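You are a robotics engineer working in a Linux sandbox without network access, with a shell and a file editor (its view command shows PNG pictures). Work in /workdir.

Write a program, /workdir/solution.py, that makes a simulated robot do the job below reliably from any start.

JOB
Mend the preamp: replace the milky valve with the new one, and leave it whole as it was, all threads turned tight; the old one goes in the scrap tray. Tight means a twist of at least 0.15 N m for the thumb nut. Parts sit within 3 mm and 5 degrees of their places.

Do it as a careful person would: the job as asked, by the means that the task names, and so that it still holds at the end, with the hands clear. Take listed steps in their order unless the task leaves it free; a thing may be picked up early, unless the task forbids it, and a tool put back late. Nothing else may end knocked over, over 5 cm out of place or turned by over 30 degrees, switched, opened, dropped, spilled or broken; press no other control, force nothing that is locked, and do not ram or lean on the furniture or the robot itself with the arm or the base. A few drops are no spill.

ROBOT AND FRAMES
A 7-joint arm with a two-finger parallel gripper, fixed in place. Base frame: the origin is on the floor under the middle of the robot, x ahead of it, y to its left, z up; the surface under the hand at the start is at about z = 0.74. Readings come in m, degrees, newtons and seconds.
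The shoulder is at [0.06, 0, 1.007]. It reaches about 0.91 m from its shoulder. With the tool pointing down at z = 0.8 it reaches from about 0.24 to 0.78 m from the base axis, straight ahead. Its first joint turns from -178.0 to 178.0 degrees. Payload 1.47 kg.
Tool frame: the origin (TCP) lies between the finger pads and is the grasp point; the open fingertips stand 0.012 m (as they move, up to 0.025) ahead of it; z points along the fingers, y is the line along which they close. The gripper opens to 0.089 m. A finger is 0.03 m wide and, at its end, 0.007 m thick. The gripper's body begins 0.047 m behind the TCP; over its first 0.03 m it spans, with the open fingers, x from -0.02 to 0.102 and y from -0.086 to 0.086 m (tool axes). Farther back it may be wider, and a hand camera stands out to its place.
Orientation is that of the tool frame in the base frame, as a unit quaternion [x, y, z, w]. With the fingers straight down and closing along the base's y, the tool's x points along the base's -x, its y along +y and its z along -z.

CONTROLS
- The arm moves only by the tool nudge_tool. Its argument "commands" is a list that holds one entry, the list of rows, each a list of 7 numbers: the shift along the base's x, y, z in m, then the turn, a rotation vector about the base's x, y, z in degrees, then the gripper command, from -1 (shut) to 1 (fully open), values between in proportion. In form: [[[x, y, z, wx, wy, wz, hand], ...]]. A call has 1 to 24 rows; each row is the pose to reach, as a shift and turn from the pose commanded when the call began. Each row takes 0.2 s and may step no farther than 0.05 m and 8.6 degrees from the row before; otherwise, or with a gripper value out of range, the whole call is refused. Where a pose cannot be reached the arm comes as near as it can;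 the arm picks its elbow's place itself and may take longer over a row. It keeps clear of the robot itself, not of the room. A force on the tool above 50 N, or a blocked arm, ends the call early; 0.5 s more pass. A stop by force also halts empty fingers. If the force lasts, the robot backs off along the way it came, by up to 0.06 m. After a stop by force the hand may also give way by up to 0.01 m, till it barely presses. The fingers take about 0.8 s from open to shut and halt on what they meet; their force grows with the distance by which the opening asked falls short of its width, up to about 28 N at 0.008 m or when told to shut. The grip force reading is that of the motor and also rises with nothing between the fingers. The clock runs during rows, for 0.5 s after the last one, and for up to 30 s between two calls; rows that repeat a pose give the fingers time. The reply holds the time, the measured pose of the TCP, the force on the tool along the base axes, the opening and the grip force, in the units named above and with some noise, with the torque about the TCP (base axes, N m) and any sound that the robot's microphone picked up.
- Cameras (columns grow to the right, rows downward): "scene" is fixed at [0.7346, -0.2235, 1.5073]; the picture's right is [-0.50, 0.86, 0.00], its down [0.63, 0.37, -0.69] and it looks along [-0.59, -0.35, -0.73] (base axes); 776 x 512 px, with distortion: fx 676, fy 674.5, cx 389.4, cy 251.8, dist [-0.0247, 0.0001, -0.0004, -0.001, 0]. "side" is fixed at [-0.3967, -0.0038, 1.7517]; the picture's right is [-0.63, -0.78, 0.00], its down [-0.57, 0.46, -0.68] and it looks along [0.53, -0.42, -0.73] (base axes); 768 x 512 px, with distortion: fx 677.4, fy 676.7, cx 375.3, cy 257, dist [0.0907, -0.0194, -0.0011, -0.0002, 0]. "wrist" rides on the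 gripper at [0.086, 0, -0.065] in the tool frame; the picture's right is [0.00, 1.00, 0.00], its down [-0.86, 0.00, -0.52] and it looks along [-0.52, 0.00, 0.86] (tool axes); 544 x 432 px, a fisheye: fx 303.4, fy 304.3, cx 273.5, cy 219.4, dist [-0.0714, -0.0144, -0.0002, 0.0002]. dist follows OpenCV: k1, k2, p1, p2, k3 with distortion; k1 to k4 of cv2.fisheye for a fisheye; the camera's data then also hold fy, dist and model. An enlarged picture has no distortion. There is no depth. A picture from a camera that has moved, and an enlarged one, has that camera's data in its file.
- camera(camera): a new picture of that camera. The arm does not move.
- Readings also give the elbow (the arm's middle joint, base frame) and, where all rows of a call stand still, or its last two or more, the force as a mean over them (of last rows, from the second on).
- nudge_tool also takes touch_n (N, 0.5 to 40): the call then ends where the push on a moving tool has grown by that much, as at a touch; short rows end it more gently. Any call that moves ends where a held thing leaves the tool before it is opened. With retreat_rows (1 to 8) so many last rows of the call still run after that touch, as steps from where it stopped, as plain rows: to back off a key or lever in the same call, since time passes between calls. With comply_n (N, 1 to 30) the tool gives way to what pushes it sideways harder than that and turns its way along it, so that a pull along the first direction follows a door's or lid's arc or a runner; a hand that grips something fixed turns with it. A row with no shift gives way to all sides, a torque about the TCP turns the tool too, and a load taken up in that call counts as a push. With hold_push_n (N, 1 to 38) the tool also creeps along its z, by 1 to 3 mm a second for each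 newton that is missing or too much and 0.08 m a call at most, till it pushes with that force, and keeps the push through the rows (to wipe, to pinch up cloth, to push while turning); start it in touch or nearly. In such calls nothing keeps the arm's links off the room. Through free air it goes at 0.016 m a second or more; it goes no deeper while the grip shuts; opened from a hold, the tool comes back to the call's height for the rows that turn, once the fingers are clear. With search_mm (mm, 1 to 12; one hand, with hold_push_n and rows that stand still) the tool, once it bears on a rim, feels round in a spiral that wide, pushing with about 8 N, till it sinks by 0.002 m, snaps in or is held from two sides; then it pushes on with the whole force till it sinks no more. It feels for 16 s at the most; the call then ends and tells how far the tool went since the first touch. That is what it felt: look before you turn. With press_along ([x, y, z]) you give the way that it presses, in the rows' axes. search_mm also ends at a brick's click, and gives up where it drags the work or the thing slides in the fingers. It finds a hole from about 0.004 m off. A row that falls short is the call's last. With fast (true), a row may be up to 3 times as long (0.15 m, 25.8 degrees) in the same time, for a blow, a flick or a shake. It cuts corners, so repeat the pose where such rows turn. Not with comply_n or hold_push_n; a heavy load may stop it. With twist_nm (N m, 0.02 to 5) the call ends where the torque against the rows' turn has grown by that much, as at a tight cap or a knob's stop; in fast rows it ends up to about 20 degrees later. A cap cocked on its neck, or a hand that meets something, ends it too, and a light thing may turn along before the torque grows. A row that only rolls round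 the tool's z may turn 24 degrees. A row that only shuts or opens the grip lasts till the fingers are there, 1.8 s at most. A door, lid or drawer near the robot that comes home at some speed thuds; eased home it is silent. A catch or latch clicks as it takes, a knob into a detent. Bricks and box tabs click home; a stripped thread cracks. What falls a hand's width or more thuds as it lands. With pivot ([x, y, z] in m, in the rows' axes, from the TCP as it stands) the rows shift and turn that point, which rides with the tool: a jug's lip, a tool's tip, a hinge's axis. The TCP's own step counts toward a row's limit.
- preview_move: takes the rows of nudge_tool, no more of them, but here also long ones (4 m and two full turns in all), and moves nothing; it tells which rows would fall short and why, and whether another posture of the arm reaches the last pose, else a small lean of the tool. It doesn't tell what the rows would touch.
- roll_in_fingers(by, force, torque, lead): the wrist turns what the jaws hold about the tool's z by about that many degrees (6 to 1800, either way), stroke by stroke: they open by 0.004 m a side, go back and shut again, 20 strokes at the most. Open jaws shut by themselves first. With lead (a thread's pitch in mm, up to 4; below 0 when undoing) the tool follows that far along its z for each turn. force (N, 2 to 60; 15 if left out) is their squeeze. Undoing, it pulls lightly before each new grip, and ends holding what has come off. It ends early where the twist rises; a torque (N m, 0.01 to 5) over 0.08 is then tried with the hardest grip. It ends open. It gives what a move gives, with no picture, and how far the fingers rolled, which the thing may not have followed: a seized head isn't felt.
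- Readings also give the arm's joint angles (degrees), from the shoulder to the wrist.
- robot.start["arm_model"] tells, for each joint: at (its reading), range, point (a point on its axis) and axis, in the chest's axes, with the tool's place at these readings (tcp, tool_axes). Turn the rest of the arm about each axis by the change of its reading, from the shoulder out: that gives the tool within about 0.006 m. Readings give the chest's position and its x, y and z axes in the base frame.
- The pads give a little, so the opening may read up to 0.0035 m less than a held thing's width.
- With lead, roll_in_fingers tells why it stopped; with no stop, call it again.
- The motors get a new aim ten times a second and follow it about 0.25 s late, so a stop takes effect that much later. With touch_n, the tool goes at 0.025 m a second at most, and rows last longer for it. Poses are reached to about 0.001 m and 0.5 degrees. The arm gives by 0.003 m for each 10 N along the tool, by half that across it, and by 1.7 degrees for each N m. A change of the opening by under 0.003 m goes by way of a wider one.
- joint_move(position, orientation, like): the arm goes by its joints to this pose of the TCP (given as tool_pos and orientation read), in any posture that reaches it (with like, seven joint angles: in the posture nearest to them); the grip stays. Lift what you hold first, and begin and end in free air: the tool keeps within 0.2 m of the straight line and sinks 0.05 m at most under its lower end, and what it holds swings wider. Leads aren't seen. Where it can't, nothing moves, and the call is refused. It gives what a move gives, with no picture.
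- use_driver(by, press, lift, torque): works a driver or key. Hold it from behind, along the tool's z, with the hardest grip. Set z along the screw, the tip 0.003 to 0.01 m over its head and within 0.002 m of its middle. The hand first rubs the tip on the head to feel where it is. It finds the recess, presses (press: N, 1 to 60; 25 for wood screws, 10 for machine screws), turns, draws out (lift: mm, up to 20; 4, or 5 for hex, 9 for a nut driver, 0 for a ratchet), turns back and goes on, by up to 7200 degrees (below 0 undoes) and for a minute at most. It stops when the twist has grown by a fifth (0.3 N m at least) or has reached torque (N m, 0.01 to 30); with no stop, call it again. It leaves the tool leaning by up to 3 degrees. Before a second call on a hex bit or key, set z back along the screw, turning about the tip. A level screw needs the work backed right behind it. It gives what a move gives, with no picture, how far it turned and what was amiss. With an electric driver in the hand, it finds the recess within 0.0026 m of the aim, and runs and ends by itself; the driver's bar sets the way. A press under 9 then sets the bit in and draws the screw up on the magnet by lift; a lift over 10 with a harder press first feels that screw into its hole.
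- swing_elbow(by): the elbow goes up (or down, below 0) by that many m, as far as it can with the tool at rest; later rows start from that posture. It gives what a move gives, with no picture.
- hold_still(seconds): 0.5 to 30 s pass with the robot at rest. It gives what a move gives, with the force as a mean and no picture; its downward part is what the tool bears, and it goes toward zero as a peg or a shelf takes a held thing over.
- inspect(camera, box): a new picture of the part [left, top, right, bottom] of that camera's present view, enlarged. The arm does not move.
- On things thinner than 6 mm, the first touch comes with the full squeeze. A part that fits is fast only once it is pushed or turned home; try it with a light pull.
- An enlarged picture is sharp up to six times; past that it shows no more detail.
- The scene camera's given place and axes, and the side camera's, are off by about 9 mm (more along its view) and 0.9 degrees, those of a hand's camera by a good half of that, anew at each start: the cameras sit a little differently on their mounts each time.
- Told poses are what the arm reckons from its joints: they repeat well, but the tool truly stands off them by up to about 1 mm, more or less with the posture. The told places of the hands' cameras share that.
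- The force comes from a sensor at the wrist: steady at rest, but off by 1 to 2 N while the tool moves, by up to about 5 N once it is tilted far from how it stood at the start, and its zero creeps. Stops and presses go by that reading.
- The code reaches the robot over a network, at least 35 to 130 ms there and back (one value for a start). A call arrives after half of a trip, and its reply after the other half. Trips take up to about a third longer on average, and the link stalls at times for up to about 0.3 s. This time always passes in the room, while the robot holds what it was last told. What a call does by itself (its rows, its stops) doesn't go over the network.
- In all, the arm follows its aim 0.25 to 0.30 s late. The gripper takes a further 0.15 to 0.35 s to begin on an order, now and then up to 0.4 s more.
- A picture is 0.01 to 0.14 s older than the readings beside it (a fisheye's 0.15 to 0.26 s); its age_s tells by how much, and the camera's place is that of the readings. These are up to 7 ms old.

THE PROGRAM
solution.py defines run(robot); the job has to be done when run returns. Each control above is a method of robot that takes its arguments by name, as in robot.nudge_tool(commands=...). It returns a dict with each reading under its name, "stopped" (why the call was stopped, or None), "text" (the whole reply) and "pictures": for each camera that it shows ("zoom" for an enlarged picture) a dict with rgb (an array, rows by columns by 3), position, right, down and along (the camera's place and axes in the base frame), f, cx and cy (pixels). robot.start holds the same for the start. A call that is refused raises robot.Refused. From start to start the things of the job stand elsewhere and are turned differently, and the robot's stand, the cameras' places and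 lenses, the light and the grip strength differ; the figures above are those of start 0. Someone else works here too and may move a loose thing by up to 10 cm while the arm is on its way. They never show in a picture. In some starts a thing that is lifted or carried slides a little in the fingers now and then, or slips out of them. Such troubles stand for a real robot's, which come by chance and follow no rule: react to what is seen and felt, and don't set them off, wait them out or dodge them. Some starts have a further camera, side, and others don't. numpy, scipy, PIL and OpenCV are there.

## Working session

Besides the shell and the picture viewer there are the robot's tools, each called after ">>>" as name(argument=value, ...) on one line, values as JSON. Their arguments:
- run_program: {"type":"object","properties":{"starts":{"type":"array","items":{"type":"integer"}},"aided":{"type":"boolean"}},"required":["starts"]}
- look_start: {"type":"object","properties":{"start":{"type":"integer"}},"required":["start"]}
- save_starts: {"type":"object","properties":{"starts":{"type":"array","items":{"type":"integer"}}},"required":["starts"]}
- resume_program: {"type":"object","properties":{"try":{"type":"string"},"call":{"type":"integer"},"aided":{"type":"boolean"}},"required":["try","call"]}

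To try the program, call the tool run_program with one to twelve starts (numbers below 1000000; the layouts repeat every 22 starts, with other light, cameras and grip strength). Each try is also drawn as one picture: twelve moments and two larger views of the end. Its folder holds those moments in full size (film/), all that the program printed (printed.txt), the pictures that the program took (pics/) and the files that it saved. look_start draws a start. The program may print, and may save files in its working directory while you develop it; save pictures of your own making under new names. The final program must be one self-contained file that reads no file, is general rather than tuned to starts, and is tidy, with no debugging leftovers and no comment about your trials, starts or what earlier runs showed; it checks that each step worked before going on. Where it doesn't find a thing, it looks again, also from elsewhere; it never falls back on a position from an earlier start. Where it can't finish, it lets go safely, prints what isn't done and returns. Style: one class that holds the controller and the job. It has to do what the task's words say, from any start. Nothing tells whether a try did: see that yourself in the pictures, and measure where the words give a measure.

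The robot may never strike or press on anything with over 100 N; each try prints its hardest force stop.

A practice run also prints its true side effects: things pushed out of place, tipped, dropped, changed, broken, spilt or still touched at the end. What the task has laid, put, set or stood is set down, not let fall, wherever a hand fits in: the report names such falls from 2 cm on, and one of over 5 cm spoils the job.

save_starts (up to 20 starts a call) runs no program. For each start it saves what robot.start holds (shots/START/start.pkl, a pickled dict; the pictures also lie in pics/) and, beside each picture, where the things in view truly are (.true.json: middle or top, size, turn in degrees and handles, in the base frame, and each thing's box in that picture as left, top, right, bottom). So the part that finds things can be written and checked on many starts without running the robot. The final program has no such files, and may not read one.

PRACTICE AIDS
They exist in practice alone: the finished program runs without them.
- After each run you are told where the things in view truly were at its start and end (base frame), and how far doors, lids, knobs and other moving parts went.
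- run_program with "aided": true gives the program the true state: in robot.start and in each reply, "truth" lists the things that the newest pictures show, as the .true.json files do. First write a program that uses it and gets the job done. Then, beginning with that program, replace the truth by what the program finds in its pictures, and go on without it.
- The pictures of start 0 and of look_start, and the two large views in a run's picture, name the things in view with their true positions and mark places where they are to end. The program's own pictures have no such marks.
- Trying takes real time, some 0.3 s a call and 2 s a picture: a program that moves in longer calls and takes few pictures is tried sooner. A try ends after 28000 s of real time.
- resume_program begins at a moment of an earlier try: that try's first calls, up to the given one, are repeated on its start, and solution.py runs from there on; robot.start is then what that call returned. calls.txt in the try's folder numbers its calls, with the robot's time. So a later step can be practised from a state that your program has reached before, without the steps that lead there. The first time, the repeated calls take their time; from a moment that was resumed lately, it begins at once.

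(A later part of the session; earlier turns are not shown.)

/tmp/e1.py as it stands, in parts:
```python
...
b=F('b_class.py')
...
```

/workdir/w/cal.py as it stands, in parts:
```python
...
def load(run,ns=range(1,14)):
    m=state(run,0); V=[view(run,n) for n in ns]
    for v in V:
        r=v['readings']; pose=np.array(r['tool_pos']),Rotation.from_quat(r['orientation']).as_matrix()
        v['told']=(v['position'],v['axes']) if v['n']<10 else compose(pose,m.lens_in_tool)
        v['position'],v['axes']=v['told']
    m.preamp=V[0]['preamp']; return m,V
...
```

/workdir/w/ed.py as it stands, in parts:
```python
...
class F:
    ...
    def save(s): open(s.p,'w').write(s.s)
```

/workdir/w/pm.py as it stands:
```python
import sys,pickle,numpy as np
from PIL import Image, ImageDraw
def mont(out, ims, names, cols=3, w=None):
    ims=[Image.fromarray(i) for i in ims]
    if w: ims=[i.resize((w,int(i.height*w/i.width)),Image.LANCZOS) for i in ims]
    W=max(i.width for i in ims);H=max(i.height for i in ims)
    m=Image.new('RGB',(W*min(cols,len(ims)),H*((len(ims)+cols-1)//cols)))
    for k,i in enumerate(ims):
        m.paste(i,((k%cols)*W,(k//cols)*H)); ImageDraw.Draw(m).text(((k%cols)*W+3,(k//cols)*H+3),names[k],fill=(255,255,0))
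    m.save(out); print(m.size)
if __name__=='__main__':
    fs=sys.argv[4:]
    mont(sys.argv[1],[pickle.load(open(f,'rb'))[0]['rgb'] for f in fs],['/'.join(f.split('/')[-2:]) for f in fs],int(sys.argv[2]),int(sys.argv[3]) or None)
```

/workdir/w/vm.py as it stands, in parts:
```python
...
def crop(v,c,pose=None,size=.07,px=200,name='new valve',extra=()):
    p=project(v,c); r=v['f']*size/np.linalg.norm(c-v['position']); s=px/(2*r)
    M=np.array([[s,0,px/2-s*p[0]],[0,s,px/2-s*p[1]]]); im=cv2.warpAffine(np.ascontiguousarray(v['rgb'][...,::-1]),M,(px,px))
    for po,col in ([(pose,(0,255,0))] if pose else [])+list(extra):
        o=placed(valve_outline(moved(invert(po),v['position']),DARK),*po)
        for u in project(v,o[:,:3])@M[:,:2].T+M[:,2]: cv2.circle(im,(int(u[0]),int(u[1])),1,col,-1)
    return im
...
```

>>> run_program(starts=[272,273,274,275,276,277,278,279,280,281,282,283], aided=false)

```text
start 272: the program ran to its end; ended at 860 s after 499 calls; force stops 0; side effects: none; picture: runs/053_start272/film.png
truly, at the start (base frame, m): valve guard middle [0.556, 0.095, 0.859], turned -90.0 degrees; thumb nut middle [0.556, 0.163, 0.892], turned -90.0 degrees; thumb nut middle [0.556, 0.027, 0.892], turned -90.0 degrees; valve middle [0.556, 0.121, 0.828], turned -90.0 degrees; new valve middle [0.507, -0.129, 0.782], turned -11.0 degrees; milky valve middle [0.556, 0.069, 0.828], turned -90.0 degrees; scrap tray top [0.615, 0.29, 0.744], turned -74.0 degrees; pop shield middle [0.585, -0.23, 0.869], turned -40.0 degrees; valve holder middle [0.418, 0.033, 0.751], turned -90.0 degrees; preamp gain knob middle [0.513, 0.031, 0.764], turned to -140.0 degrees (shut -140.0, open 140.0); stand stem middle [0.495, -0.26, 0.78],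 turned -90.0 degrees; valve preamp middle [0.58, 0.095, 0.817], turned -90.0 degrees; shield holder middle [0.585, -0.23, 0.752], turned -40.0 degrees
truly, at the end (base frame, m): valve guard middle [0.555, 0.094, 0.859], turned -90.0 degrees; thumb nut middle [0.555, 0.163, 0.892], turned -116.0 degrees; thumb nut middle [0.555, 0.027, 0.892], turned 138.0 degrees; valve middle [0.555, 0.121, 0.828], turned -90.0 degrees; new valve middle [0.555, 0.069, 0.828], turned -90.0 degrees; milky valve middle [0.622, 0.291, 0.759], turned 115.0 degrees; scrap tray top [0.614, 0.29, 0.744], turned -74.0 degrees; pop shield middle [0.585, -0.23, 0.869], turned -40.0 degrees; valve preamp middle [0.579, 0.095, 0.817], turned -90.0 degrees; preamp gain knob middle [0.513, 0.031, 0.764], turned to -140.0 degrees (shut -140.0, open 140.0); valve holder middle [0.418, 0.033, 0.751], turned -90.0 degrees
truly, parts that move: preamp gain knob turns from -140 (shut) to 140 (open) degrees: -140 at the start, -140 to -140 on the way, -140 at the end; red power switch turns from -14 (shut) to 14 (open) degrees: -14 at the start, -14 to -14 on the way, -14 at the end; desktop synth cutoff knob turns from -140 (shut) to 140 (open) degrees: 75 at the start, 75 to 75 on the way, 75 at the end; desktop synth volume knob turns from -140 (shut) to 140 (open) degrees: -60 at the start, -60 to -60 on the way, -60 at the end
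Setback: the left nut slipped out of the fingers.
Setback: the new valve slipped out of the fingers.
The preamp is mended.

start 273: the program ran to its end; ended at 736 s after 438 calls; force stops 0; side effects: none; picture: runs/053_start273/film.png
truly, at the start (base frame, m): valve guard middle [0.538, 0.39, 0.859], turned -45.0 degrees; thumb nut middle [0.49, 0.438, 0.892], turned -45.0 degrees; thumb nut middle [0.586, 0.342, 0.892], turned -45.0 degrees; valve middle [0.52, 0.408, 0.828], turned -45.0 degrees; new valve middle [0.649, 0.277, 0.782], turned 76.0 degrees; milky valve middle [0.556, 0.371, 0.828], turned -45.0 degrees; scrap tray top [0.434, 0.578, 0.744], turned -59.0 degrees; preamp gain knob middle [0.553, 0.314, 0.764], turned to -140.0 degrees (shut -140.0, open 140.0); valve holder middle [0.551, 0.253, 0.751], turned -49.0 degrees; pop shield middle [0.788, 0.18, 0.869], turned 5.0 degrees; valve preamp middle [0.555, 0.407, 0.817], turned -45.0 degrees
truly, at the end (base frame, m): valve guard middle [0.538, 0.39, 0.859], turned -45.0 degrees; thumb nut middle [0.49, 0.437, 0.892], turned 169.0 degrees; thumb nut middle [0.586, 0.341, 0.892], turned 178.0 degrees; valve middle [0.519, 0.408, 0.828], turned -45.0 degrees; new valve middle [0.556, 0.371, 0.828], turned -43.0 degrees; milky valve middle [0.433, 0.578, 0.759], turned 112.0 degrees; scrap tray top [0.435, 0.579, 0.744], turned -59.0 degrees; pop shield middle [0.788, 0.18, 0.869], turned 5.0 degrees; preamp gain knob middle [0.553, 0.314, 0.764], turned to -140.0 degrees (shut -140.0, open 140.0); valve preamp middle [0.555, 0.406, 0.817], turned -45.0 degrees; valve holder middle [0.551, 0.253, 0.751], turned -49.0 degrees
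truly, parts that move: preamp gain knob turns from -140 (shut) to 140 (open) degrees: -140 at the start, -140 to -140 on the way, -140 at the end; red power switch turns from -14 (shut) to 14 (open) degrees: -14 at the start, -14 to -14 on the way, -14 at the end; desktop synth cutoff knob turns from -140 (shut) to 140 (open) degrees: 75 at the start, 75 to 75 on the way, 75 at the end; desktop synth volume knob turns from -140 (shut) to 140 (open) degrees: -60 at the start, -60 to -60 on the way, -60 at the end
Setback: the guard is not where it was thought to be.
The preamp is mended.

start 274: the program ran to its end; ended at 781 s after 463 calls; force stops 0; side effects: none; picture: runs/053_start274/film.png
truly, at the start (base frame, m): valve guard middle [0.566, -0.291, 0.859], turned -135.0 degrees; thumb nut middle [0.614, -0.243, 0.892], turned -135.0 degrees; thumb nut middle [0.518, -0.339, 0.892], turned -135.0 degrees; valve middle [0.585, -0.272, 0.828], turned -135.0 degrees; new valve middle [0.668, -0.443, 0.782], turned -96.0 degrees; milky valve middle [0.548, -0.309, 0.828], turned -135.0 degrees; scrap tray top [0.745, -0.171, 0.744], turned -133.0 degrees; pop shield middle [0.357, -0.541, 0.869], turned -85.0 degrees; stand stem middle [0.272, -0.499, 0.78], turned -135.0 degrees; valve holder middle [0.431, -0.413, 0.751], turned -118.0 degrees; shield holder middle [0.357, -0.541, 0.752], turned -85.0 degrees; stand base middle [0.22, -0.614, 0.758], turned -135.0 degrees; preamp gain knob middle [0.491, -0.306, 0.764], turned to -140.0 degrees (shut -140.0, open 140.0)
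truly, at the end (base frame, m): valve guard middle [0.567, -0.29, 0.859], turned -135.0 degrees; thumb nut middle [0.614, -0.242, 0.892], turned 81.0 degrees; thumb nut middle [0.518, -0.338, 0.892], turned 55.0 degrees; valve middle [0.584, -0.272, 0.828], turned -135.0 degrees; new valve middle [0.548, -0.309, 0.828], turned -135.0 degrees; milky valve middle [0.742, -0.17, 0.759], turned 39.0 degrees; scrap tray top [0.746, -0.171, 0.744], turned -133.0 degrees; pop shield middle [0.357, -0.541, 0.869], turned -85.0 degrees; valve preamp middle [0.583, -0.307, 0.817], turned -135.0 degrees; preamp gain knob middle [0.49, -0.305, 0.764], turned to -140.0 degrees (shut -140.0, open 140.0); valve holder middle [0.431, -0.413, 0.751], turned -118.0 degrees
truly, parts that move: preamp gain knob turns from -140 (shut) to 140 (open) degrees: -140 at the start, -140 to -140 on the way, -140 at the end; red power switch turns from -14 (shut) to 14 (open) degrees: -14 at the start, -14 to -14 on the way, -14 at the end; desktop synth cutoff knob turns from -140 (shut) to 140 (open) degrees: 75 at the start, 75 to 75 on the way, 75 at the end; desktop synth volume knob turns from -140 (shut) to 140 (open) degrees: -60 at the start, -60 to -60 on the way, -60 at the end
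Setback: the guard is not where it was thought to be.
The preamp is mended.

start 275: the program ran to its end; ended at 879 s after 510 calls; force stops 0; side effects: none; picture: runs/053_start275/film.png
truly, at the start (base frame, m): valve guard middle [0.531, -0.397, 0.859], turned -135.0 degrees; thumb nut middle [0.579, -0.349, 0.892], turned -135.0 degrees; thumb nut middle [0.483, -0.445, 0.892], turned -135.0 degrees; valve middle [0.549, -0.378, 0.828], turned -135.0 degrees; new valve middle [0.365, -0.575, 0.782], turned -67.0 degrees; milky valve middle [0.513, -0.415, 0.828], turned -135.0 degrees; scrap tray top [0.609, -0.229, 0.744], turned -130.0 degrees; pop shield middle [0.322, -0.647, 0.869], turned -85.0 degrees; stand stem middle [0.237, -0.605, 0.78], turned -135.0 degrees; valve holder middle [0.346, -0.415, 0.751], turned -146.0 degrees
truly, at the end (base frame, m): valve guard middle [0.531, -0.397, 0.859], turned -135.0 degrees; thumb nut middle [0.579, -0.349, 0.892], turned -91.0 degrees; thumb nut middle [0.483, -0.444, 0.892], turned -55.0 degrees; valve middle [0.549, -0.378, 0.828], turned -135.0 degrees; new valve middle [0.512, -0.415, 0.828], turned -134.0 degrees; milky valve middle [0.615, -0.231, 0.759], turned -138.0 degrees; scrap tray top [0.608, -0.228, 0.744], turned -130.0 degrees; pop shield middle [0.322, -0.647, 0.869], turned -85.0 degrees; preamp gain knob middle [0.455, -0.411, 0.764], turned to -140.0 degrees (shut -140.0, open 140.0); valve preamp middle [0.548, -0.413, 0.817], turned -135.0 degrees; valve holder middle [0.343, -0.415, 0.751], turned -150.0 degrees
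truly, parts that move: preamp gain knob turns from -140 (shut) to 140 (open) degrees: -140 at the start, -140 to -140 on the way, -140 at the end; red power switch turns from -14 (shut) to 14 (open) degrees: -14 at the start, -14 to -14 on the way, -14 at the end; desktop synth cutoff knob turns from -140 (shut) to 140 (open) degrees: 75 at the start, 75 to 75 on the way, 75 at the end; desktop synth volume knob turns from -140 (shut) to 140 (open) degrees: -60 at the start, -60 to -60 on the way, -60 at the end
Setback: the right nut slipped out of the fingers.
The preamp is mended.

start 276: the program ran to its end; ended at 672 s after 387 calls; force stops 0; side effects: none; picture: runs/053_start276/film.png
truly, at the start (base frame, m): valve guard middle [0.245, -0.506, 0.859], turned -180.0 degrees; thumb nut middle [0.313, -0.506, 0.892], turned -180.0 degrees; thumb nut middle [0.177, -0.506, 0.892], turned -180.0 degrees; valve middle [0.271, -0.506, 0.828], turned -180.0 degrees; new valve middle [0.225, -0.341, 0.782], turned 19.0 degrees; milky valve middle [0.219, -0.506, 0.828], turned -180.0 degrees; scrap tray top [0.435, -0.549, 0.744], turned -175.0 degrees; pop shield middle [-0.08, -0.535, 0.869], turned -130.0 degrees; valve holder middle [0.029, -0.465, 0.751], turned 150.0 degrees; preamp gain knob middle [0.181, -0.463, 0.764], turned to -140.0 degrees (shut -140.0, open 140.0); stand stem middle [-0.11, -0.445, 0.78], turned 180.0 degrees; shield holder middle [-0.08, -0.535, 0.752], turned -130.0 degrees; valve preamp middle [0.245, -0.53, 0.817], turned -180.0 degrees; stand base middle [-0.228, -0.49, 0.758], turned -180.0 degrees
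truly, at the end (base frame, m): valve guard middle [0.244, -0.506, 0.859], turned 180.0 degrees; thumb nut middle [0.313, -0.506, 0.892], turned -103.0 degrees; thumb nut middle [0.177, -0.506, 0.892], turned 25.0 degrees; valve middle [0.271, -0.506, 0.828], turned -180.0 degrees; new valve middle [0.219, -0.506, 0.828], turned 179.0 degrees; milky valve middle [0.436, -0.544, 0.759], turned -167.0 degrees; scrap tray top [0.435, -0.55, 0.744], turned -175.0 degrees; pop shield middle [-0.08, -0.535, 0.869], turned -130.0 degrees; valve preamp middle [0.245, -0.53, 0.817], turned -180.0 degrees; preamp gain knob middle [0.181, -0.463, 0.764], turned to -140.0 degrees (shut -140.0, open 140.0); valve holder middle [0.029, -0.465, 0.751], turned 150.0 degrees
truly, parts that move: preamp gain knob turns from -140 (shut) to 140 (open) degrees: -140 at the start, -140 to -140 on the way, -140 at the end; red power switch turns from -14 (shut) to 14 (open) degrees: -14 at the start, -14 to -14 on the way, -14 at the end; desktop synth cutoff knob turns from -140 (shut) to 140 (open) degrees: 75 at the start, 75 to 75 on the way, 75 at the end; desktop synth volume knob turns from -140 (shut) to 140 (open) degrees: -60 at the start, -60 to -60 on the way, -60 at the end
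The preamp is mended.

start 277: the program ran to its end; ended at 696 s after 411 calls; force stops 0; side effects: none; picture: runs/053_start277/film.png
truly, at the start (base frame, m): valve guard middle [0.195, -0.556, 0.859], turned -180.0 degrees; thumb nut middle [0.263, -0.556, 0.892], turned -180.0 degrees; thumb nut middle [0.127, -0.556, 0.892], turned -180.0 degrees; valve middle [0.221, -0.556, 0.828], turned -180.0 degrees; new valve middle [0.069, -0.395, 0.782], turned -92.0 degrees; milky valve middle [0.169, -0.556, 0.828], turned -180.0 degrees; scrap tray top [0.396, -0.514, 0.744], turned 0.0 degrees; preamp gain knob middle [0.131, -0.513, 0.764], turned to -140.0 degrees (shut -140.0, open 140.0)
truly, at the end (base frame, m): valve guard middle [0.194, -0.556, 0.859], turned 180.0 degrees; thumb nut middle [0.263, -0.555, 0.892], turned -100.0 degrees; thumb nut middle [0.127, -0.556, 0.892], turned 49.0 degrees; valve middle [0.221, -0.555, 0.828], turned -180.0 degrees; new valve middle [0.169, -0.556, 0.828], turned -180.0 degrees; milky valve middle [0.394, -0.511, 0.759], turned -9.0 degrees; scrap tray top [0.396, -0.515, 0.744], turned 0.0 degrees; pop shield middle [-0.13, -0.585, 0.869], turned -130.0 degrees; valve preamp middle [0.195, -0.579, 0.817], turned -180.0 degrees; preamp gain knob middle [0.131, -0.513, 0.764], turned to -140.0 degrees (shut -140.0, open 140.0); leaflet middle [0.182, -0.801, 0.873], turned -167.0 degrees; valve holder middle [0.021, -0.576, 0.751], turned -175.0 degrees
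truly, parts that move: preamp gain knob turns from -140 (shut) to 140 (open) degrees: -140 at the start, -140 to -140 on the way, -140 at the end; red power switch turns from -14 (shut) to 14 (open) degrees: -14 at the start, -14 to -14 on the way, -14 at the end; desktop synth cutoff knob turns from -140 (shut) to 140 (open) degrees: 75 at the start, 75 to 75 on the way, 75 at the end; desktop synth volume knob turns from -140 (shut) to 140 (open) degrees: -60 at the start, -60 to -60 on the way, -60 at the end
The preamp is mended.

start 278: the program ran to its end; ended at 910 s after 529 calls; force stops 0; side effects: none; picture: runs/053_start278/film.png
truly, at the start (base frame, m): valve guard middle [0.496, -0.432, 0.859], turned -135.0 degrees; thumb nut middle [0.544, -0.384, 0.892], turned -135.0 degrees; thumb nut middle [0.447, -0.48, 0.892], turned -135.0 degrees; valve middle [0.514, -0.414, 0.828], turned -135.0 degrees; new valve middle [0.378, -0.599, 0.782], turned -35.0 degrees; milky valve middle [0.477, -0.451, 0.828], turned -135.0 degrees; scrap tray top [0.64, -0.342, 0.744], turned -134.0 degrees; pop shield middle [0.286, -0.682, 0.869], turned -85.0 degrees
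truly, at the end (base frame, m): valve guard middle [0.495, -0.432, 0.859], turned -135.0 degrees; thumb nut middle [0.543, -0.383, 0.892], turned 74.0 degrees; thumb nut middle [0.447, -0.479, 0.892], turned -103.0 degrees; valve middle [0.514, -0.413, 0.828], turned -135.0 degrees; new valve middle [0.477, -0.45, 0.828], turned -134.0 degrees; milky valve middle [0.641, -0.338, 0.759], turned -126.0 degrees; scrap tray top [0.642, -0.344, 0.744], turned -134.0 degrees; pop shield middle [0.286, -0.682, 0.869], turned -85.0 degrees; preamp gain knob middle [0.42, -0.446, 0.764], turned to -140.0 degrees (shut -140.0, open 140.0); valve preamp middle [0.512, -0.448, 0.817], turned -135.0 degrees; valve holder middle [0.322, -0.539, 0.751], turned -99.0 degrees
truly, parts that move: preamp gain knob turns from -140 (shut) to 140 (open) degrees: -140 at the start, -140 to -140 on the way, -140 at the end; red power switch turns from -14 (shut) to 14 (open) degrees: -14 at the start, -14 to -14 on the way, -14 at the end; desktop synth cutoff knob turns from -140 (shut) to 140 (open) degrees: 75 at the start, 75 to 75 on the way, 75 at the end; desktop synth volume knob turns from -140 (shut) to 140 (open) degrees: -60 at the start, -60 to -60 on the way, -60 at the end; desktop synth speed knob turns from -140 (shut) to 140 (open) degrees: 40 at the start, 40 to 40 on the way, 40 at the end
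Setback: the guard is not where it was thought to be.
Setback: the left nut is not where it was thought to be.
Setback: the right nut does not go on its stud.
Setback: the right nut slipped out of the fingers.
The preamp is mended.

start 279: the program ran to its end; ended at 1038 s after 613 calls; force stops 0; side effects: none; picture: runs/053_start279/film.png
truly, at the start (base frame, m): valve guard middle [0.556, 0.095, 0.859], turned -90.0 degrees; thumb nut middle [0.556, 0.163, 0.892], turned -90.0 degrees; thumb nut middle [0.556, 0.027, 0.892], turned -90.0 degrees; valve middle [0.556, 0.121, 0.828], turned -90.0 degrees; new valve middle [0.494, -0.13, 0.782], turned 104.0 degrees; milky valve middle [0.556, 0.069, 0.828], turned -90.0 degrees; scrap tray top [0.559, 0.291, 0.744], turned -81.0 degrees; pop shield middle [0.585, -0.23, 0.869], turned -40.0 degrees; stand stem middle [0.495, -0.26, 0.78], turned -90.0 degrees; preamp gain knob middle [0.513, 0.031, 0.764], turned to -140.0 degrees (shut -140.0, open 140.0); valve holder middle [0.606, -0.092, 0.751], turned -73.0 degrees; shield holder middle [0.585, -0.23, 0.752], turned -40.0 degrees; valve preamp middle [0.58, 0.095, 0.817], turned -90.0 degrees
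truly, at the end (base frame, m): valve guard middle [0.555, 0.094, 0.859], turned -90.0 degrees; thumb nut middle [0.556, 0.163, 0.892], turned -34.0 degrees; thumb nut middle [0.555, 0.027, 0.892], turned 94.0 degrees; valve middle [0.555, 0.121, 0.828], turned -90.0 degrees; new valve middle [0.555, 0.069, 0.828], turned -91.0 degrees; milky valve middle [0.567, 0.291, 0.759], turned 107.0 degrees; scrap tray top [0.558, 0.291, 0.744], turned -81.0 degrees; pop shield middle [0.585, -0.23, 0.869], turned -40.0 degrees; valve preamp middle [0.579, 0.095, 0.817], turned -90.0 degrees; preamp gain knob middle [0.513, 0.031, 0.764], turned to -140.0 degrees (shut -140.0, open 140.0); valve holder middle [0.606, -0.092, 0.751], turned -73.0 degrees; leaflet middle [0.849, 0.104, 0.873], turned -88.0 degrees
truly, parts that move: preamp gain knob turns from -140 (shut) to 140 (open) degrees: -140 at the start, -140 to -140 on the way, -140 at the end; red power switch turns from -14 (shut) to 14 (open) degrees: -14 at the start, -14 to -14 on the way, -14 at the end; desktop synth cutoff knob turns from -140 (shut) to 140 (open) degrees: 75 at the start, 75 to 75 on the way, 75 at the end; desktop synth volume knob turns from -140 (shut) to 140 (open) degrees: -60 at the start, -60 to -60 on the way, -60 at the end
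Setback: the right nut slipped out of the fingers.
Setback: the right nut slipped out of the fingers.
Setback: the right nut slipped out of the fingers.
Setback: the right nut slipped out of the fingers.
The preamp is mended.

start 280: the program ran to its end; ended at 832 s after 502 calls; force stops 0; side effects: none; picture: runs/053_start280/film.png
truly, at the start (base frame, m): valve guard middle [0.556, 0.095, 0.859], turned -90.0 degrees; thumb nut middle [0.556, 0.163, 0.892], turned -90.0 degrees; thumb nut middle [0.556, 0.027, 0.892], turned -90.0 degrees; valve middle [0.556, 0.121, 0.828], turned -90.0 degrees; new valve middle [0.484, -0.153, 0.782], turned -136.0 degrees; milky valve middle [0.556, 0.069, 0.828], turned -90.0 degrees; scrap tray top [0.545, 0.293, 0.744], turned -63.0 degrees; scrap tray middle [0.545, 0.293, 0.754], turned -63.0 degrees; valve preamp middle [0.58, 0.095, 0.817], turned -90.0 degrees; preamp gain knob middle [0.513, 0.031, 0.764], turned to -140.0 degrees (shut -140.0, open 140.0); yellow synth lead middle [0.565, 0.401, 0.743]
truly, at the end (base frame, m): valve guard middle [0.556, 0.095, 0.859], turned -90.0 degrees; thumb nut middle [0.556, 0.163, 0.892], turned -27.0 degrees; thumb nut middle [0.555, 0.027, 0.892], turned 74.0 degrees; valve middle [0.556, 0.121, 0.828], turned -90.0 degrees; new valve middle [0.556, 0.069, 0.828], turned -91.0 degrees; milky valve middle [0.55, 0.293, 0.759], turned 125.0 degrees; scrap tray top [0.545, 0.293, 0.744], turned -63.0 degrees; pop shield middle [0.585, -0.23, 0.869], turned -40.0 degrees; valve preamp middle [0.58, 0.095, 0.817], turned -90.0 degrees; preamp gain knob middle [0.513, 0.031, 0.764], turned to -140.0 degrees (shut -140.0, open 140.0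); valve holder middle [0.667, -0.071, 0.751], turned -78.0 degrees
truly, parts that move: preamp gain knob turns from -140 (shut) to 140 (open) degrees: -140 at the start, -140 to -140 on the way, -140 at the end; red power switch turns from -14 (shut) to 14 (open) degrees: -14 at the start, -14 to -14 on the way, -14 at the end; desktop synth cutoff knob turns from -140 (shut) to 140 (open) degrees: 75 at the start, 75 to 75 on the way, 75 at the end; desktop synth volume knob turns from -140 (shut) to 140 (open) degrees: -60 at the start, -60 to -60 on the way, -60 at the end
Setback: the new valve slipped out of the fingers.
The preamp is mended.

start 281: the program ran to its end; ended at 731 s after 426 calls; force stops 0; side effects: none; picture: runs/053_start281/film.png
truly, at the start (base frame, m): valve guard middle [0.248, -0.609, 0.859], turned -135.0 degrees; thumb nut middle [0.296, -0.561, 0.892], turned -135.0 degrees; thumb nut middle [0.2, -0.657, 0.892], turned -135.0 degrees; valve middle [0.266, -0.59, 0.828], turned -135.0 degrees; new valve middle [0.045, -0.647, 0.782], turned 118.0 degrees; milky valve middle [0.23, -0.627, 0.828], turned -135.0 degrees; scrap tray top [0.391, -0.516, 0.744], turned -124.0 degrees; preamp gain knob middle [0.173, -0.624, 0.764], turned to -140.0 degrees (shut -140.0, open 140.0)
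truly, at the end (base frame, m): valve guard middle [0.239, -0.609, 0.859], turned -138.0 degrees; thumb nut middle [0.288, -0.564, 0.892], turned 43.0 degrees; thumb nut middle [0.188, -0.656, 0.892], turned 74.0 degrees; valve middle [0.257, -0.592, 0.828], turned -137.0 degrees; new valve middle [0.219, -0.627, 0.828], turned -137.0 degrees; milky valve middle [0.387, -0.513, 0.759], turned -116.0 degrees; scrap tray top [0.391, -0.517, 0.744], turned -124.0 degrees; preamp gain knob middle [0.162, -0.622, 0.764], turned to -140.0 degrees (shut -140.0, open 140.0); valve preamp middle [0.254, -0.627, 0.817], turned -137.0 degrees; pop shield middle [0.039, -0.859, 0.869], turned -85.0 degrees
truly, parts that move: preamp gain knob turns from -140 (shut) to 140 (open) degrees: -140 at the start, -140 to -140 on the way, -140 at the end; red power switch turns from -14 (shut) to 14 (open) degrees: -14 at the start, -14 to -14 on the way, -14 at the end; desktop synth cutoff knob turns from -140 (shut) to 140 (open) degrees: 75 at the start, 75 to 75 on the way, 75 at the end; desktop synth volume knob turns from -140 (shut) to 140 (open) degrees: -60 at the start, -60 to -60 on the way, -60 at the end
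The preamp is mended.

start 282: the program ran to its end; ended at 851 s after 478 calls; force stops 0; side effects: none; picture: runs/053_start282/film.png
truly, at the start (base frame, m): valve guard middle [0.496, -0.432, 0.859], turned -135.0 degrees; thumb nut middle [0.544, -0.384, 0.892], turned -135.0 degrees; thumb nut middle [0.447, -0.48, 0.892], turned -135.0 degrees; valve middle [0.514, -0.414, 0.828], turned -135.0 degrees; new valve middle [0.464, -0.583, 0.782], turned -31.0 degrees; milky valve middle [0.477, -0.451, 0.828], turned -135.0 degrees; scrap tray top [0.605, -0.26, 0.744], turned -126.0 degrees; pop shield middle [0.286, -0.682, 0.869], turned -85.0 degrees; stand stem middle [0.201, -0.64, 0.78], turned -135.0 degrees; valve holder middle [0.372, -0.527, 0.751], turned -165.0 degrees; preamp gain knob middle [0.42, -0.447, 0.764], turned to -140.0 degrees (shut -140.0, open 140.0); shield holder middle [0.286, -0.682, 0.752], turned -85.0 degrees; valve preamp middle [0.513, -0.449, 0.817], turned -135.0 degrees
truly, at the end (base frame, m): valve guard middle [0.495, -0.433, 0.859], turned -135.0 degrees; thumb nut middle [0.543, -0.384, 0.892], turned 65.0 degrees; thumb nut middle [0.447, -0.48, 0.892], turned 87.0 degrees; valve middle [0.514, -0.413, 0.828], turned -135.0 degrees; new valve middle [0.477, -0.45, 0.828], turned -135.0 degrees; milky valve middle [0.61, -0.262, 0.759], turned -134.0 degrees; scrap tray top [0.604, -0.26, 0.744], turned -126.0 degrees; pop shield middle [0.286, -0.682, 0.869], turned -85.0 degrees; preamp gain knob middle [0.42, -0.447, 0.764], turned to -140.0 degrees (shut -140.0, open 140.0); valve preamp middle [0.512, -0.449, 0.817], turned -135.0 degrees; valve holder middle [0.372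, -0.527, 0.751], turned -165.0 degrees
truly, parts that move: preamp gain knob turns from -140 (shut) to 140 (open) degrees: -140 at the start, -140 to -140 on the way, -140 at the end; red power switch turns from -14 (shut) to 14 (open) degrees: -14 at the start, -14 to -14 on the way, -14 at the end; desktop synth cutoff knob turns from -140 (shut) to 140 (open) degrees: 75 at the start, 75 to 75 on the way, 75 at the end; desktop synth volume knob turns from -140 (shut) to 140 (open) degrees: -60 at the start, -60 to -60 on the way, -60 at the end
Setback: the left nut slipped out of the fingers.
The preamp is mended.

start 283: the program ran to its end; ended at 668 s after 391 calls; force stops 0; side effects: none; picture: runs/053_start283/film.png
truly, at the start (base frame, m): valve guard middle [0.496, -0.361, 0.859], turned -135.0 degrees; thumb nut middle [0.544, -0.313, 0.892], turned -135.0 degrees; thumb nut middle [0.448, -0.41, 0.892], turned -135.0 degrees; valve middle [0.514, -0.343, 0.828], turned -135.0 degrees; new valve middle [0.392, -0.483, 0.782], turned 45.0 degrees; milky valve middle [0.477, -0.38, 0.828], turned -135.0 degrees; scrap tray top [0.632, -0.261, 0.744], turned -138.0 degrees; valve holder middle [0.39, -0.329, 0.751], turned -161.0 degrees; preamp gain knob middle [0.42, -0.376, 0.764], turned to -140.0 degrees (shut -140.0, open 140.0); valve preamp middle [0.513, -0.378, 0.817], turned -135.0 degrees; scrap tray middle [0.632, -0.261, 0.754], turned -138.0 degrees
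truly, at the end (base frame, m): valve guard middle [0.496, -0.361, 0.859], turned -135.0 degrees; thumb nut middle [0.544, -0.313, 0.892], turned -62.0 degrees; thumb nut middle [0.447, -0.409, 0.892], turned 81.0 degrees; valve middle [0.514, -0.343, 0.828], turned -135.0 degrees; new valve middle [0.477, -0.379, 0.828], turned -134.0 degrees; milky valve middle [0.629, -0.26, 0.759], turned 33.0 degrees; scrap tray top [0.632, -0.262, 0.744], turned -138.0 degrees; pop shield middle [0.286, -0.612, 0.869], turned -85.0 degrees; valve preamp middle [0.512, -0.378, 0.817], turned -135.0 degrees; preamp gain knob middle [0.42, -0.376, 0.764], turned to -140.0 degrees (shut -140.0, open 140.0); valve holder middle [0.39, -0.329, 0.751], turned -161.0 degrees; leaflet middle [0.691, -0.503, 0.873], turned -131.0 degrees
truly, parts that move: preamp gain knob turns from -140 (shut) to 140 (open) degrees: -140 at the start, -140 to -140 on the way, -140 at the end; red power switch turns from -14 (shut) to 14 (open) degrees: -14 at the start, -14 to -14 on the way, -14 at the end; desktop synth cutoff knob turns from -140 (shut) to 140 (open) degrees: 75 at the start, 75 to 75 on the way, 75 at the end
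The preamp is mended.
```

```bash
cd /workdir && cmp solution.py cand_053.py && echo same && wc -l solution.py && ls runs/053_start281 && cat runs/053_start281/printed.txt | head -60 && wc -l runs/053_start281/calls.txt && ls runs/053_start281/pics | wc -l
```

```text
same
1917 solution.py
calls.txt
film
film.png
pics
printed.txt
solution.py
The preamp is mended.
426 runs/053_start281/calls.txt
108
```

View /workdir/runs/053_start281/film.png

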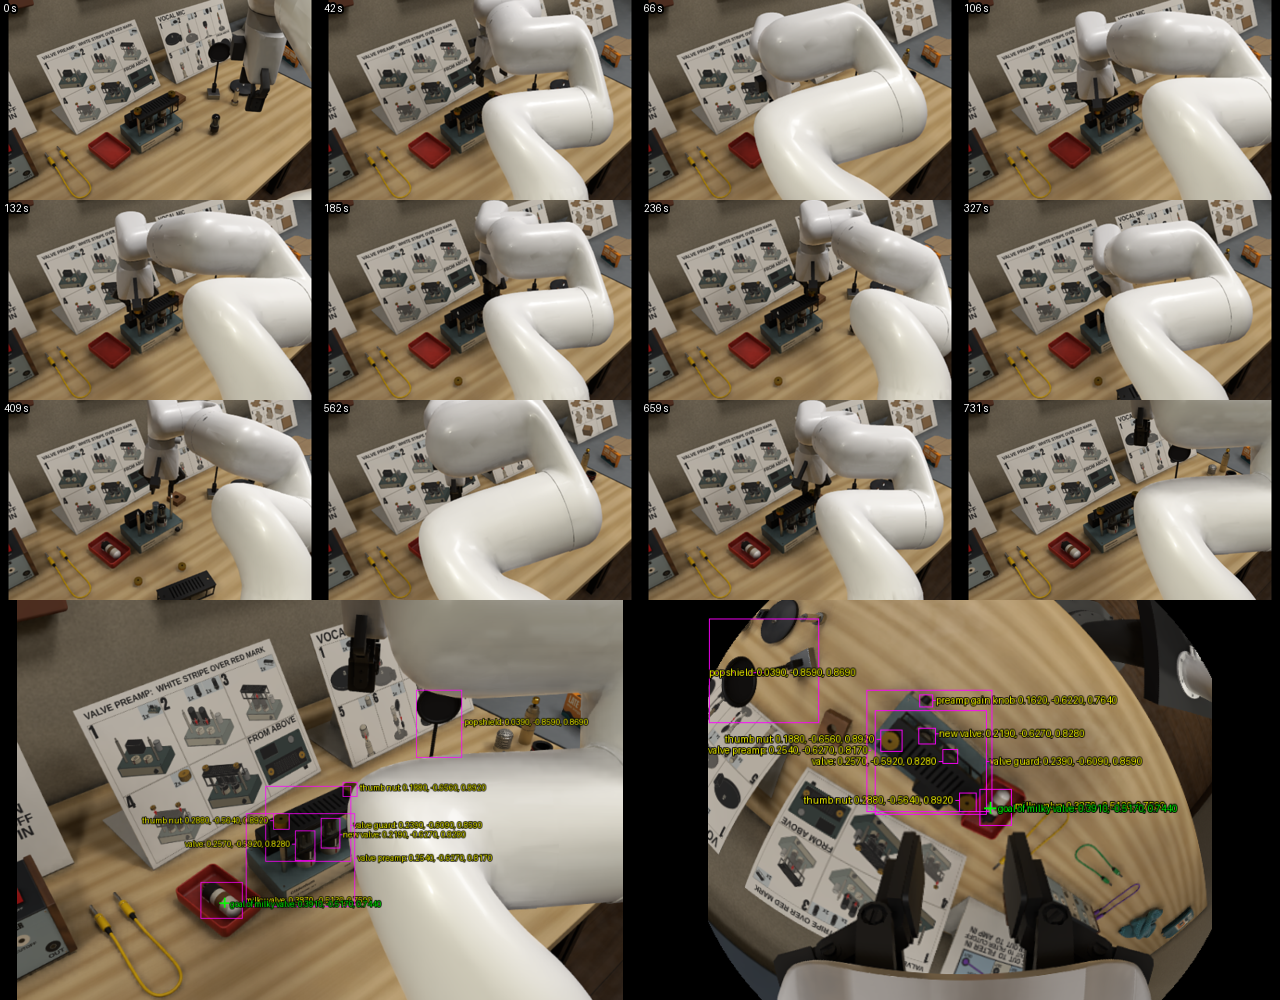

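```bash
cd /workdir && cut -c1-170 runs/053_start281/calls.txt | awk 'NR<=6' ; echo ...; ls runs/053_start281/pics | grep png | tr '\n' ' '; echo; ls runs/053_start281/film; cat w/pp.py; cat w/rp.py | head -60
```

```text
1 1.2 s nudge_tool
2 2.1 s joint_move
3 2.9 s nudge_tool
4 9.5 s nudge_tool
5 12.4 s nudge_tool
6 13.6 s nudge_tool
...
000_scene.png 000_side.png 000_wrist.png 008_wrist.png 011_wrist.png 013_wrist.png 016_wrist.png 018_wrist.png 020_wrist.png 023_wrist.png 025_wrist.png 027_wrist.png 031_wrist.png 034_wrist.png 036_wrist.png 039_wrist.png 045_wrist.png 106_zoom.png 118_wrist.png 173_zoom.png 183_wrist.png 194_wrist.png 205_wrist.png 208_wrist.png 212_wrist.png 216_wrist.png 228_wrist.png 231_zoom.png 244_wrist.png 245_wrist.png 249_zoom.png 251_zoom.png 254_zoom.png 256_zoom.png 259_wrist.png 263_wrist.png 267_zoom.png 273_wrist.png 274_zoom.png 275_zoom.png 289_zoom.png 292_wrist.png 295_wrist.png 298_wrist.png 305_wrist.png 312_wrist.png 315_wrist.png 319_wrist.png 322_wrist.png 329_zoom.png 382_wrist.png 385_wrist.png 388_wrist.png 395_zoom.png 
00_0s.png
01_42s.png
02_66s.png
03_106s.png
04_132s.png
05_185s.png
06_236s.png
07_327s.png
08_409s.png
09_562s.png
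10_659s.png
11_731s.png
import sys,glob; sys.path.insert(0,'/workdir/w')
from pm import *
fs=[glob.glob(f'/workdir/runs/{sys.argv[1]}/pics/{int(n):03d}_[wz]*.png')[0] for n in sys.argv[4:]]
mont('/tmp/a.png',[np.array(Image.open(f).convert('RGB')) for f in fs],[f.split('/')[-1] for f in fs],int(sys.argv[2]),int(sys.argv[3]))
import sys,json; sys.path.insert(0,'/workdir/w')
from st import *
import glob
def pic(run,n):
    f=glob.glob(f'/workdir/runs/{run}/pics/{n:03d}_[wz]*.png')[0]; p=json.load(open(f[:-4]+'.json')); p['rgb']=cv2.imread(f)[...,::-1].copy()
    if 'dist' in p: p['dist']=np.array(p['dist'])
    return p
def screens(p):
    lens=(np.array([0.086,0,-0.065]),np.array([[0,1,0],[-.857,0,-.515],[-.515,0,.857]]).T)
    tool=compose(told_pose(p),invert(lens)); palm=box_points((-0.02,-0.04,-0.048),(0.045,0.04,-0.046),0.02)
    return [moved(tool,b) for b in (palm,*finger_sections(.089))]
class R(Mender):
    def __init__(s,run,guess):
        class Rb: Refused=KeyError
        rb=Rb(); p=pic(run,0); rb.start=dict(opening=.089,pictures={'wrist':p},tool_pos=[.3,0,1.1],orientation=[0,1,0,0]); Mender.__init__(s,rb); s.run_=run; s.preamp=guess; s.queue=[]
    def travel(s,g): pass
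    def look(s,*a,**k):
        n=s.queue.pop(0); p=pic(s.run_,n); v=make_view(p,s.mount,s.bench_colour,screens(p)); v['n']=n; s.last=getattr(s,'last',[])+[v]; return v
    def fit_preamp(s,views,*a,**k):
        return Mender.fit_preamp(s,views,*a,**k)
    def make_chart(s,views): s.chart=1
def show(m,views,pose,out='/tmp/a.png',cols=5,px=260):
    ims=[]
    for v in views:
        c=moved(pose,[0,.02,CHASSIS_TOP]); p=project(v,c); r=v['f']*.13/np.linalg.norm(c-v['position']); s=px/(2*r)
        M=np.array([[s,0,px/2-s*p[0]],[0,s,px/2-s*p[1]]]); im=cv2.warpAffine(np.ascontiguousarray(v['rgb'][...,::-1]),M,(px,px))
        o=placed(m.preamp_outline(moved(invert(pose),v['position']),True),*pose)
        for u in project(v,o[:,:3])@M[:,:2].T+M[:,2]: cv2.circle(im,(int(u[0]),int(u[1])),1,(0,255,0),-1)
        cv2.putText(im,str(v['n']),(2,12),0,.4,(0,255,255)); ims.append(im)
    while len(ims)%cols: ims.append(0*ims[0])
    cv2.imwrite(out,np.vstack([np.hstack(ims[i:i+cols]) for i in range(0,len(ims),cols)]))
if __name__=='__main__':
    m=R('040_start222',(np.array([.566,-.291,0]),turn('z',-135)))
    m.queue=[7,9,12,14,17,19,22,28,30,34,37,39,41]; m.survey(); print(m.mount[0])
    for n in (48,120,184):
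        m.queue=[n]; print(m.attempt(m.confirm_preamp,m.look()))
        m.fitted-={dict([(48,'left nut'),(120,'right nut'),(184,'guard')])[n]}
    for n in (206,209): m.queue=[n]; print(m.attempt(m.confirm_preamp,m.look()))
    m.last=[]; m.queue=[217,219,221,224,226,228,230,232,234,241,243,245,248]; print(m.attempt(m.survey)); show(m,m.last,m.preamp)
```

```bash
cd /workdir && python - <<'E'
import json,glob
for f in sorted(glob.glob('runs/053_start281/pics/*_wrist.json')):
    p=json.load(open(f)); print(f.split('/')[-1], [round(x,4) for x in p['position']], [round(x,2) for x in p['along']])
E
grep -n "def " src/b_class.py | cut -c1-130; awk '$4!="nudge_tool"{printf "%s:%s(%s) ",$1,$4,$2}' runs/053_start281/calls.txt | cut -c1-3500
```

```text
000_wrist.json [-0.0675, -0.4289, 1.1589] [0.52, 0.0, -0.86]
008_wrist.json [0.4047, -0.3342, 1.1645] [-0.34, -0.39, -0.86]
011_wrist.json [0.2135, -0.4984, 1.1646] [-0.34, -0.38, -0.86]
013_wrist.json [0.0799, -0.5504, 1.1646] [-0.34, -0.38, -0.86]
016_wrist.json [0.1374, -0.7273, 1.19] [-0.15, 0.13, -0.98]
018_wrist.json [0.3215, -0.711, 1.1904] [-0.14, 0.13, -0.98]
020_wrist.json [0.4713, -0.5209, 1.1896] [-0.15, 0.13, -0.98]
023_wrist.json [0.2574, -0.4769, 1.1647] [0.35, 0.38, -0.86]
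025_wrist.json [0.0353, -0.6782, 1.1644] [0.35, 0.39, -0.85]
027_wrist.json [-0.071, -0.6753, 1.1643] [0.35, 0.38, -0.86]
031_wrist.json [0.1382, -0.7167, 1.0282] [0.37, 0.36, -0.86]
034_wrist.json [0.2607, -0.7176, 1.0279] [-0.37, 0.36, -0.86]
036_wrist.json [0.3562, -0.6218, 1.0274] [-0.37, 0.37, -0.85]
039_wrist.json [0.357, -0.4999, 1.0276] [-0.37, -0.36, -0.86]
045_wrist.json [0.2235, -0.6068, 1.0357] [0.44, 0.27, -0.86]
118_wrist.json [0.1192, -0.6883, 1.036] [0.48, 0.19, -0.86]
183_wrist.json [0.3093, -0.5484, 1.0114] [-0.36, -0.36, -0.86]
194_wrist.json [0.2103, -0.3386, 0.8913] [-0.45, -0.26, -0.86]
205_wrist.json [0.2633, -0.4912, 1.0564] [-0.1, -0.51, -0.86]
208_wrist.json [0.1289, -0.5977, 1.0557] [0.52, -0.05, -0.86]
212_wrist.json [0.246, -0.4971, 0.9846] [0.51, -0.05, -0.86]
216_wrist.json [0.1753, -0.6761, 0.9941] [0.26, 0.24, -0.93]
228_wrist.json [0.3185, -0.4672, 0.9113] [0.59, -0.41, -0.7]
244_wrist.json [0.2649, -0.4381, 0.9843] [0.46, -0.25, -0.85]
245_wrist.json [0.2649, -0.438, 0.9844] [0.46, -0.25, -0.85]
259_wrist.json [0.1225, -0.6849, 0.9359] [-0.47, 0.22, -0.86]
263_wrist.json [0.1262, -0.6798, 0.914] [-0.48, 0.2, -0.85]
273_wrist.json [0.2353, -0.54, 0.979] [-0.03, -0.53, -0.85]
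292_wrist.json [0.1344, -0.4964, 1.0495] [0.37, -0.37, -0.85]
295_wrist.json [0.0616, -0.425, 0.9173] [0.45, 0.26, -0.86]
298_wrist.json [0.0594, -0.4244, 0.8978] [0.45, 0.26, -0.86]
305_wrist.json [0.1857, -0.6704, 1.0314] [0.37, 0.37, -0.85]
312_wrist.json [0.1868, -0.6698, 1.0134] [0.37, 0.36, -0.86]
315_wrist.json [0.2254, -0.6306, 1.0644] [0.37, 0.37, -0.85]
319_wrist.json [0.2349, -0.4859, 0.8918] [0.26, 0.45, -0.86]
322_wrist.json [0.2473, -0.4912, 0.872] [0.18, 0.49, -0.85]
382_wrist.json [0.0999, -0.666, 1.0637] [0.52, 0.07, -0.85]
385_wrist.json [0.0629, -0.4968, 0.8915] [0.51, 0.09, -0.85]
388_wrist.json [0.0689, -0.5077, 0.8718] [0.49, 0.18, -0.85]
6:    def __init__(self, robot):
36:    def pose(self):
40:    def roll(self):
44:    def push(self):
49:    def yaw(self):
53:    def nudge(self, rows, **feel):
64:    def shift(self, rise, count=1, rest=0, **feel):
69:    def follow(self, poses, **feel):
81:    def move(self, goal, pace=0.04, **feel):
85:    def arc_to(self, goal):
103:    def travel(self, goal):
122:    def twist(self, angle, shift=0 * UP, **feel):
127:    def draw_up(self, steps, limit):
136:    def set_fingers(self, opening):
140:    def rise(self):
151:    def handy(position, heading, pitch=0.0):
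160:    def look(self, point=None, size=0.0, at_hand=False):
177:    def face(self, point, heading, height=0.135):
185:    def find_preamp(self):
198:    def preamp_outline(self, eye, details):
204:    def fit_preamp(self, views, pose, reaches, calibrate=False):
213:    def correct_mount(self, change, views):
218:    def confirm_preamp(self, view):
225:    def survey(self):
239:    def study_preamp(self, views, first):
260:    def make_chart(self, views):
285:    def is_seated(self, name, views):
290:    def surface_at(self, x, y):
296:    def pick_out(self, volume, name, others):
317:    def locate(self, name, views, reach=0.012):
319:        def fit(guess, tumbled=False):
325:        def best(present, guesses, margin=0.1, tumbled=False):
351:    def check_hand(self):
370:    def seat(self, name):
373:    def note_fitted(self, name):
377:    def note_loose(self, name, pose):
381:    def parts(self):
386:    def with_parts(self, frame, heights, without=None):
395:    def obstacles(self, without=None):
408:    def room(self, poses, points, without=None):
417:    def clear_level(self, pose, points, floor):
424:    def room_for_hand(self, poses, name, without=None):
432:    def can_grip(self, name):
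435:    def choose_grasp(self, name, pose, merit=None):
444:    def free_place(self, rotation):
475:    def tool_for(self, pose):
479:    def swing(self, poses):
487:    def choose_way_into(self, tray):
504:    def grip(self, name, pose):
513:    def release(self):
519:    def let_go(self, gap=0.016):
527:    def reach_down(self, grasp):
534:    def make_room(self, name):
546:    def pick_up(self, name, merit=None):
562:    def pick_upright(self, name):
571:    def lower(self, target, force):
583:    def gap_to(self, target):
586:    def bring_down(self, target):
594:    def park(self):
604:    def lay_in_tray(self):
618:    def over_seat(self, name, grasp):
626:    def nut_grasp(self, name, roll):
630:    def take_out(self, name, grasp, steps, limit):
639:    def wind_back(self, name, roll, height):
654:    def turn_nut(self, name, way, height, centring, **feel):
660:    def seat_held(self, target, force, miss):
670:    def take_off_nut(self, name):
680:    def in_the_way(self, name):
685:    def put_aside(self, name):
689:    def take_off_guard(self):
694:    def find_milky_valve(self):
708:    def pull_valve(self, name, merit=None):
711:    def way_in(self, name):
716:    def in_tray(self):
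723:    def see_tray(self):
728:    def scrap_old_valve(self):
745:    def examine(self, name):
764:    def suits_socket(self, grasp, pose):
770:    def fetch_new_valve(self):
788:    def insert_new_valve(self):
809:    def fit_new_valve(self):
829:    def refit_guard(self):
847:    def start_nut(self, name):
861:    def refit_nut(self, name):
878:    def tighten(self, name, height):
891:    def stand_clear(self):
903:    def recover(self):
911:    def steps_left(self):
926:    def attempt(self, step, *arguments):
935:    def run(self):
946:def run(robot):
2:joint_move(2.1) 7:camera(13.7) 9:camera(16.1) 11:camera(17.7) 13:camera(21.7) 15:camera(23.7) 17:camera(26.0) 19:camera(29.9) 21:camera(32.5) 23:camera(34.0) 26:camera(38.5) 28:camera(42.0) 30:camera(43.7) 32:camera(47.2) 36:camera(60.5) 84:inspect(148.6) 94:camera(166.5) 142:inspect(257.0) 151:camera(269.9) 161:camera(285.2) 171:camera(299.2) 174:camera(308.1) 177:camera(311.2) 181:camera(316.5) 192:camera(334.1) 195:inspect(336.3) 207:camera(354.8) 208:camera(354.9) 212:inspect(360.1) 214:inspect(363.6) 216:inspect(367.4) 218:inspect(371.5) 221:camera(377.0) 225:camera(380.7) 229:inspect(385.9) 234:camera(393.6) 235:inspect(393.7) 236:inspect(393.8) 249:inspect(419.2) 252:camera(421.7) 255:camera(426.9) 258:camera(429.5) 264:camera(439.0) 271:camera(451.2) 274:camera(453.9) 277:camera(458.7) 280:camera(462.1) 287:inspect(474.4) 336:camera(565.1) 339:camera(569.9) 342:camera(573.5) 349:inspect(587.5) 426:joint_move(731.1) 
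```

```bash
cd /workdir && python - <<'E'
from PIL import Image, ImageDraw
import glob
fs=sorted(glob.glob('runs/053_start281/film/*.png'))
im=Image.open(fs[0]); print(im.size)
W,H=im.size
box=(int(W*.22),int(H*.35),int(W*.78),int(H*.95))
t=[Image.open(f).convert('RGB').crop(box) for f in fs]
w,h=t[0].size
s=400/w
out=Image.new('RGB',(1600,3*int(h*s)))
for i,(x,f) in enumerate(zip(t,fs)):
    x=x.resize((400,int(h*s))); d=ImageDraw.Draw(x); d.text((3,3),f.split('/')[-1],fill=(255,255,0))
    out.paste(x,(400*(i%4),int(h*s)*(i//4)))
out.save('/tmp/b.png')
E
```

```text
(640, 400)
```

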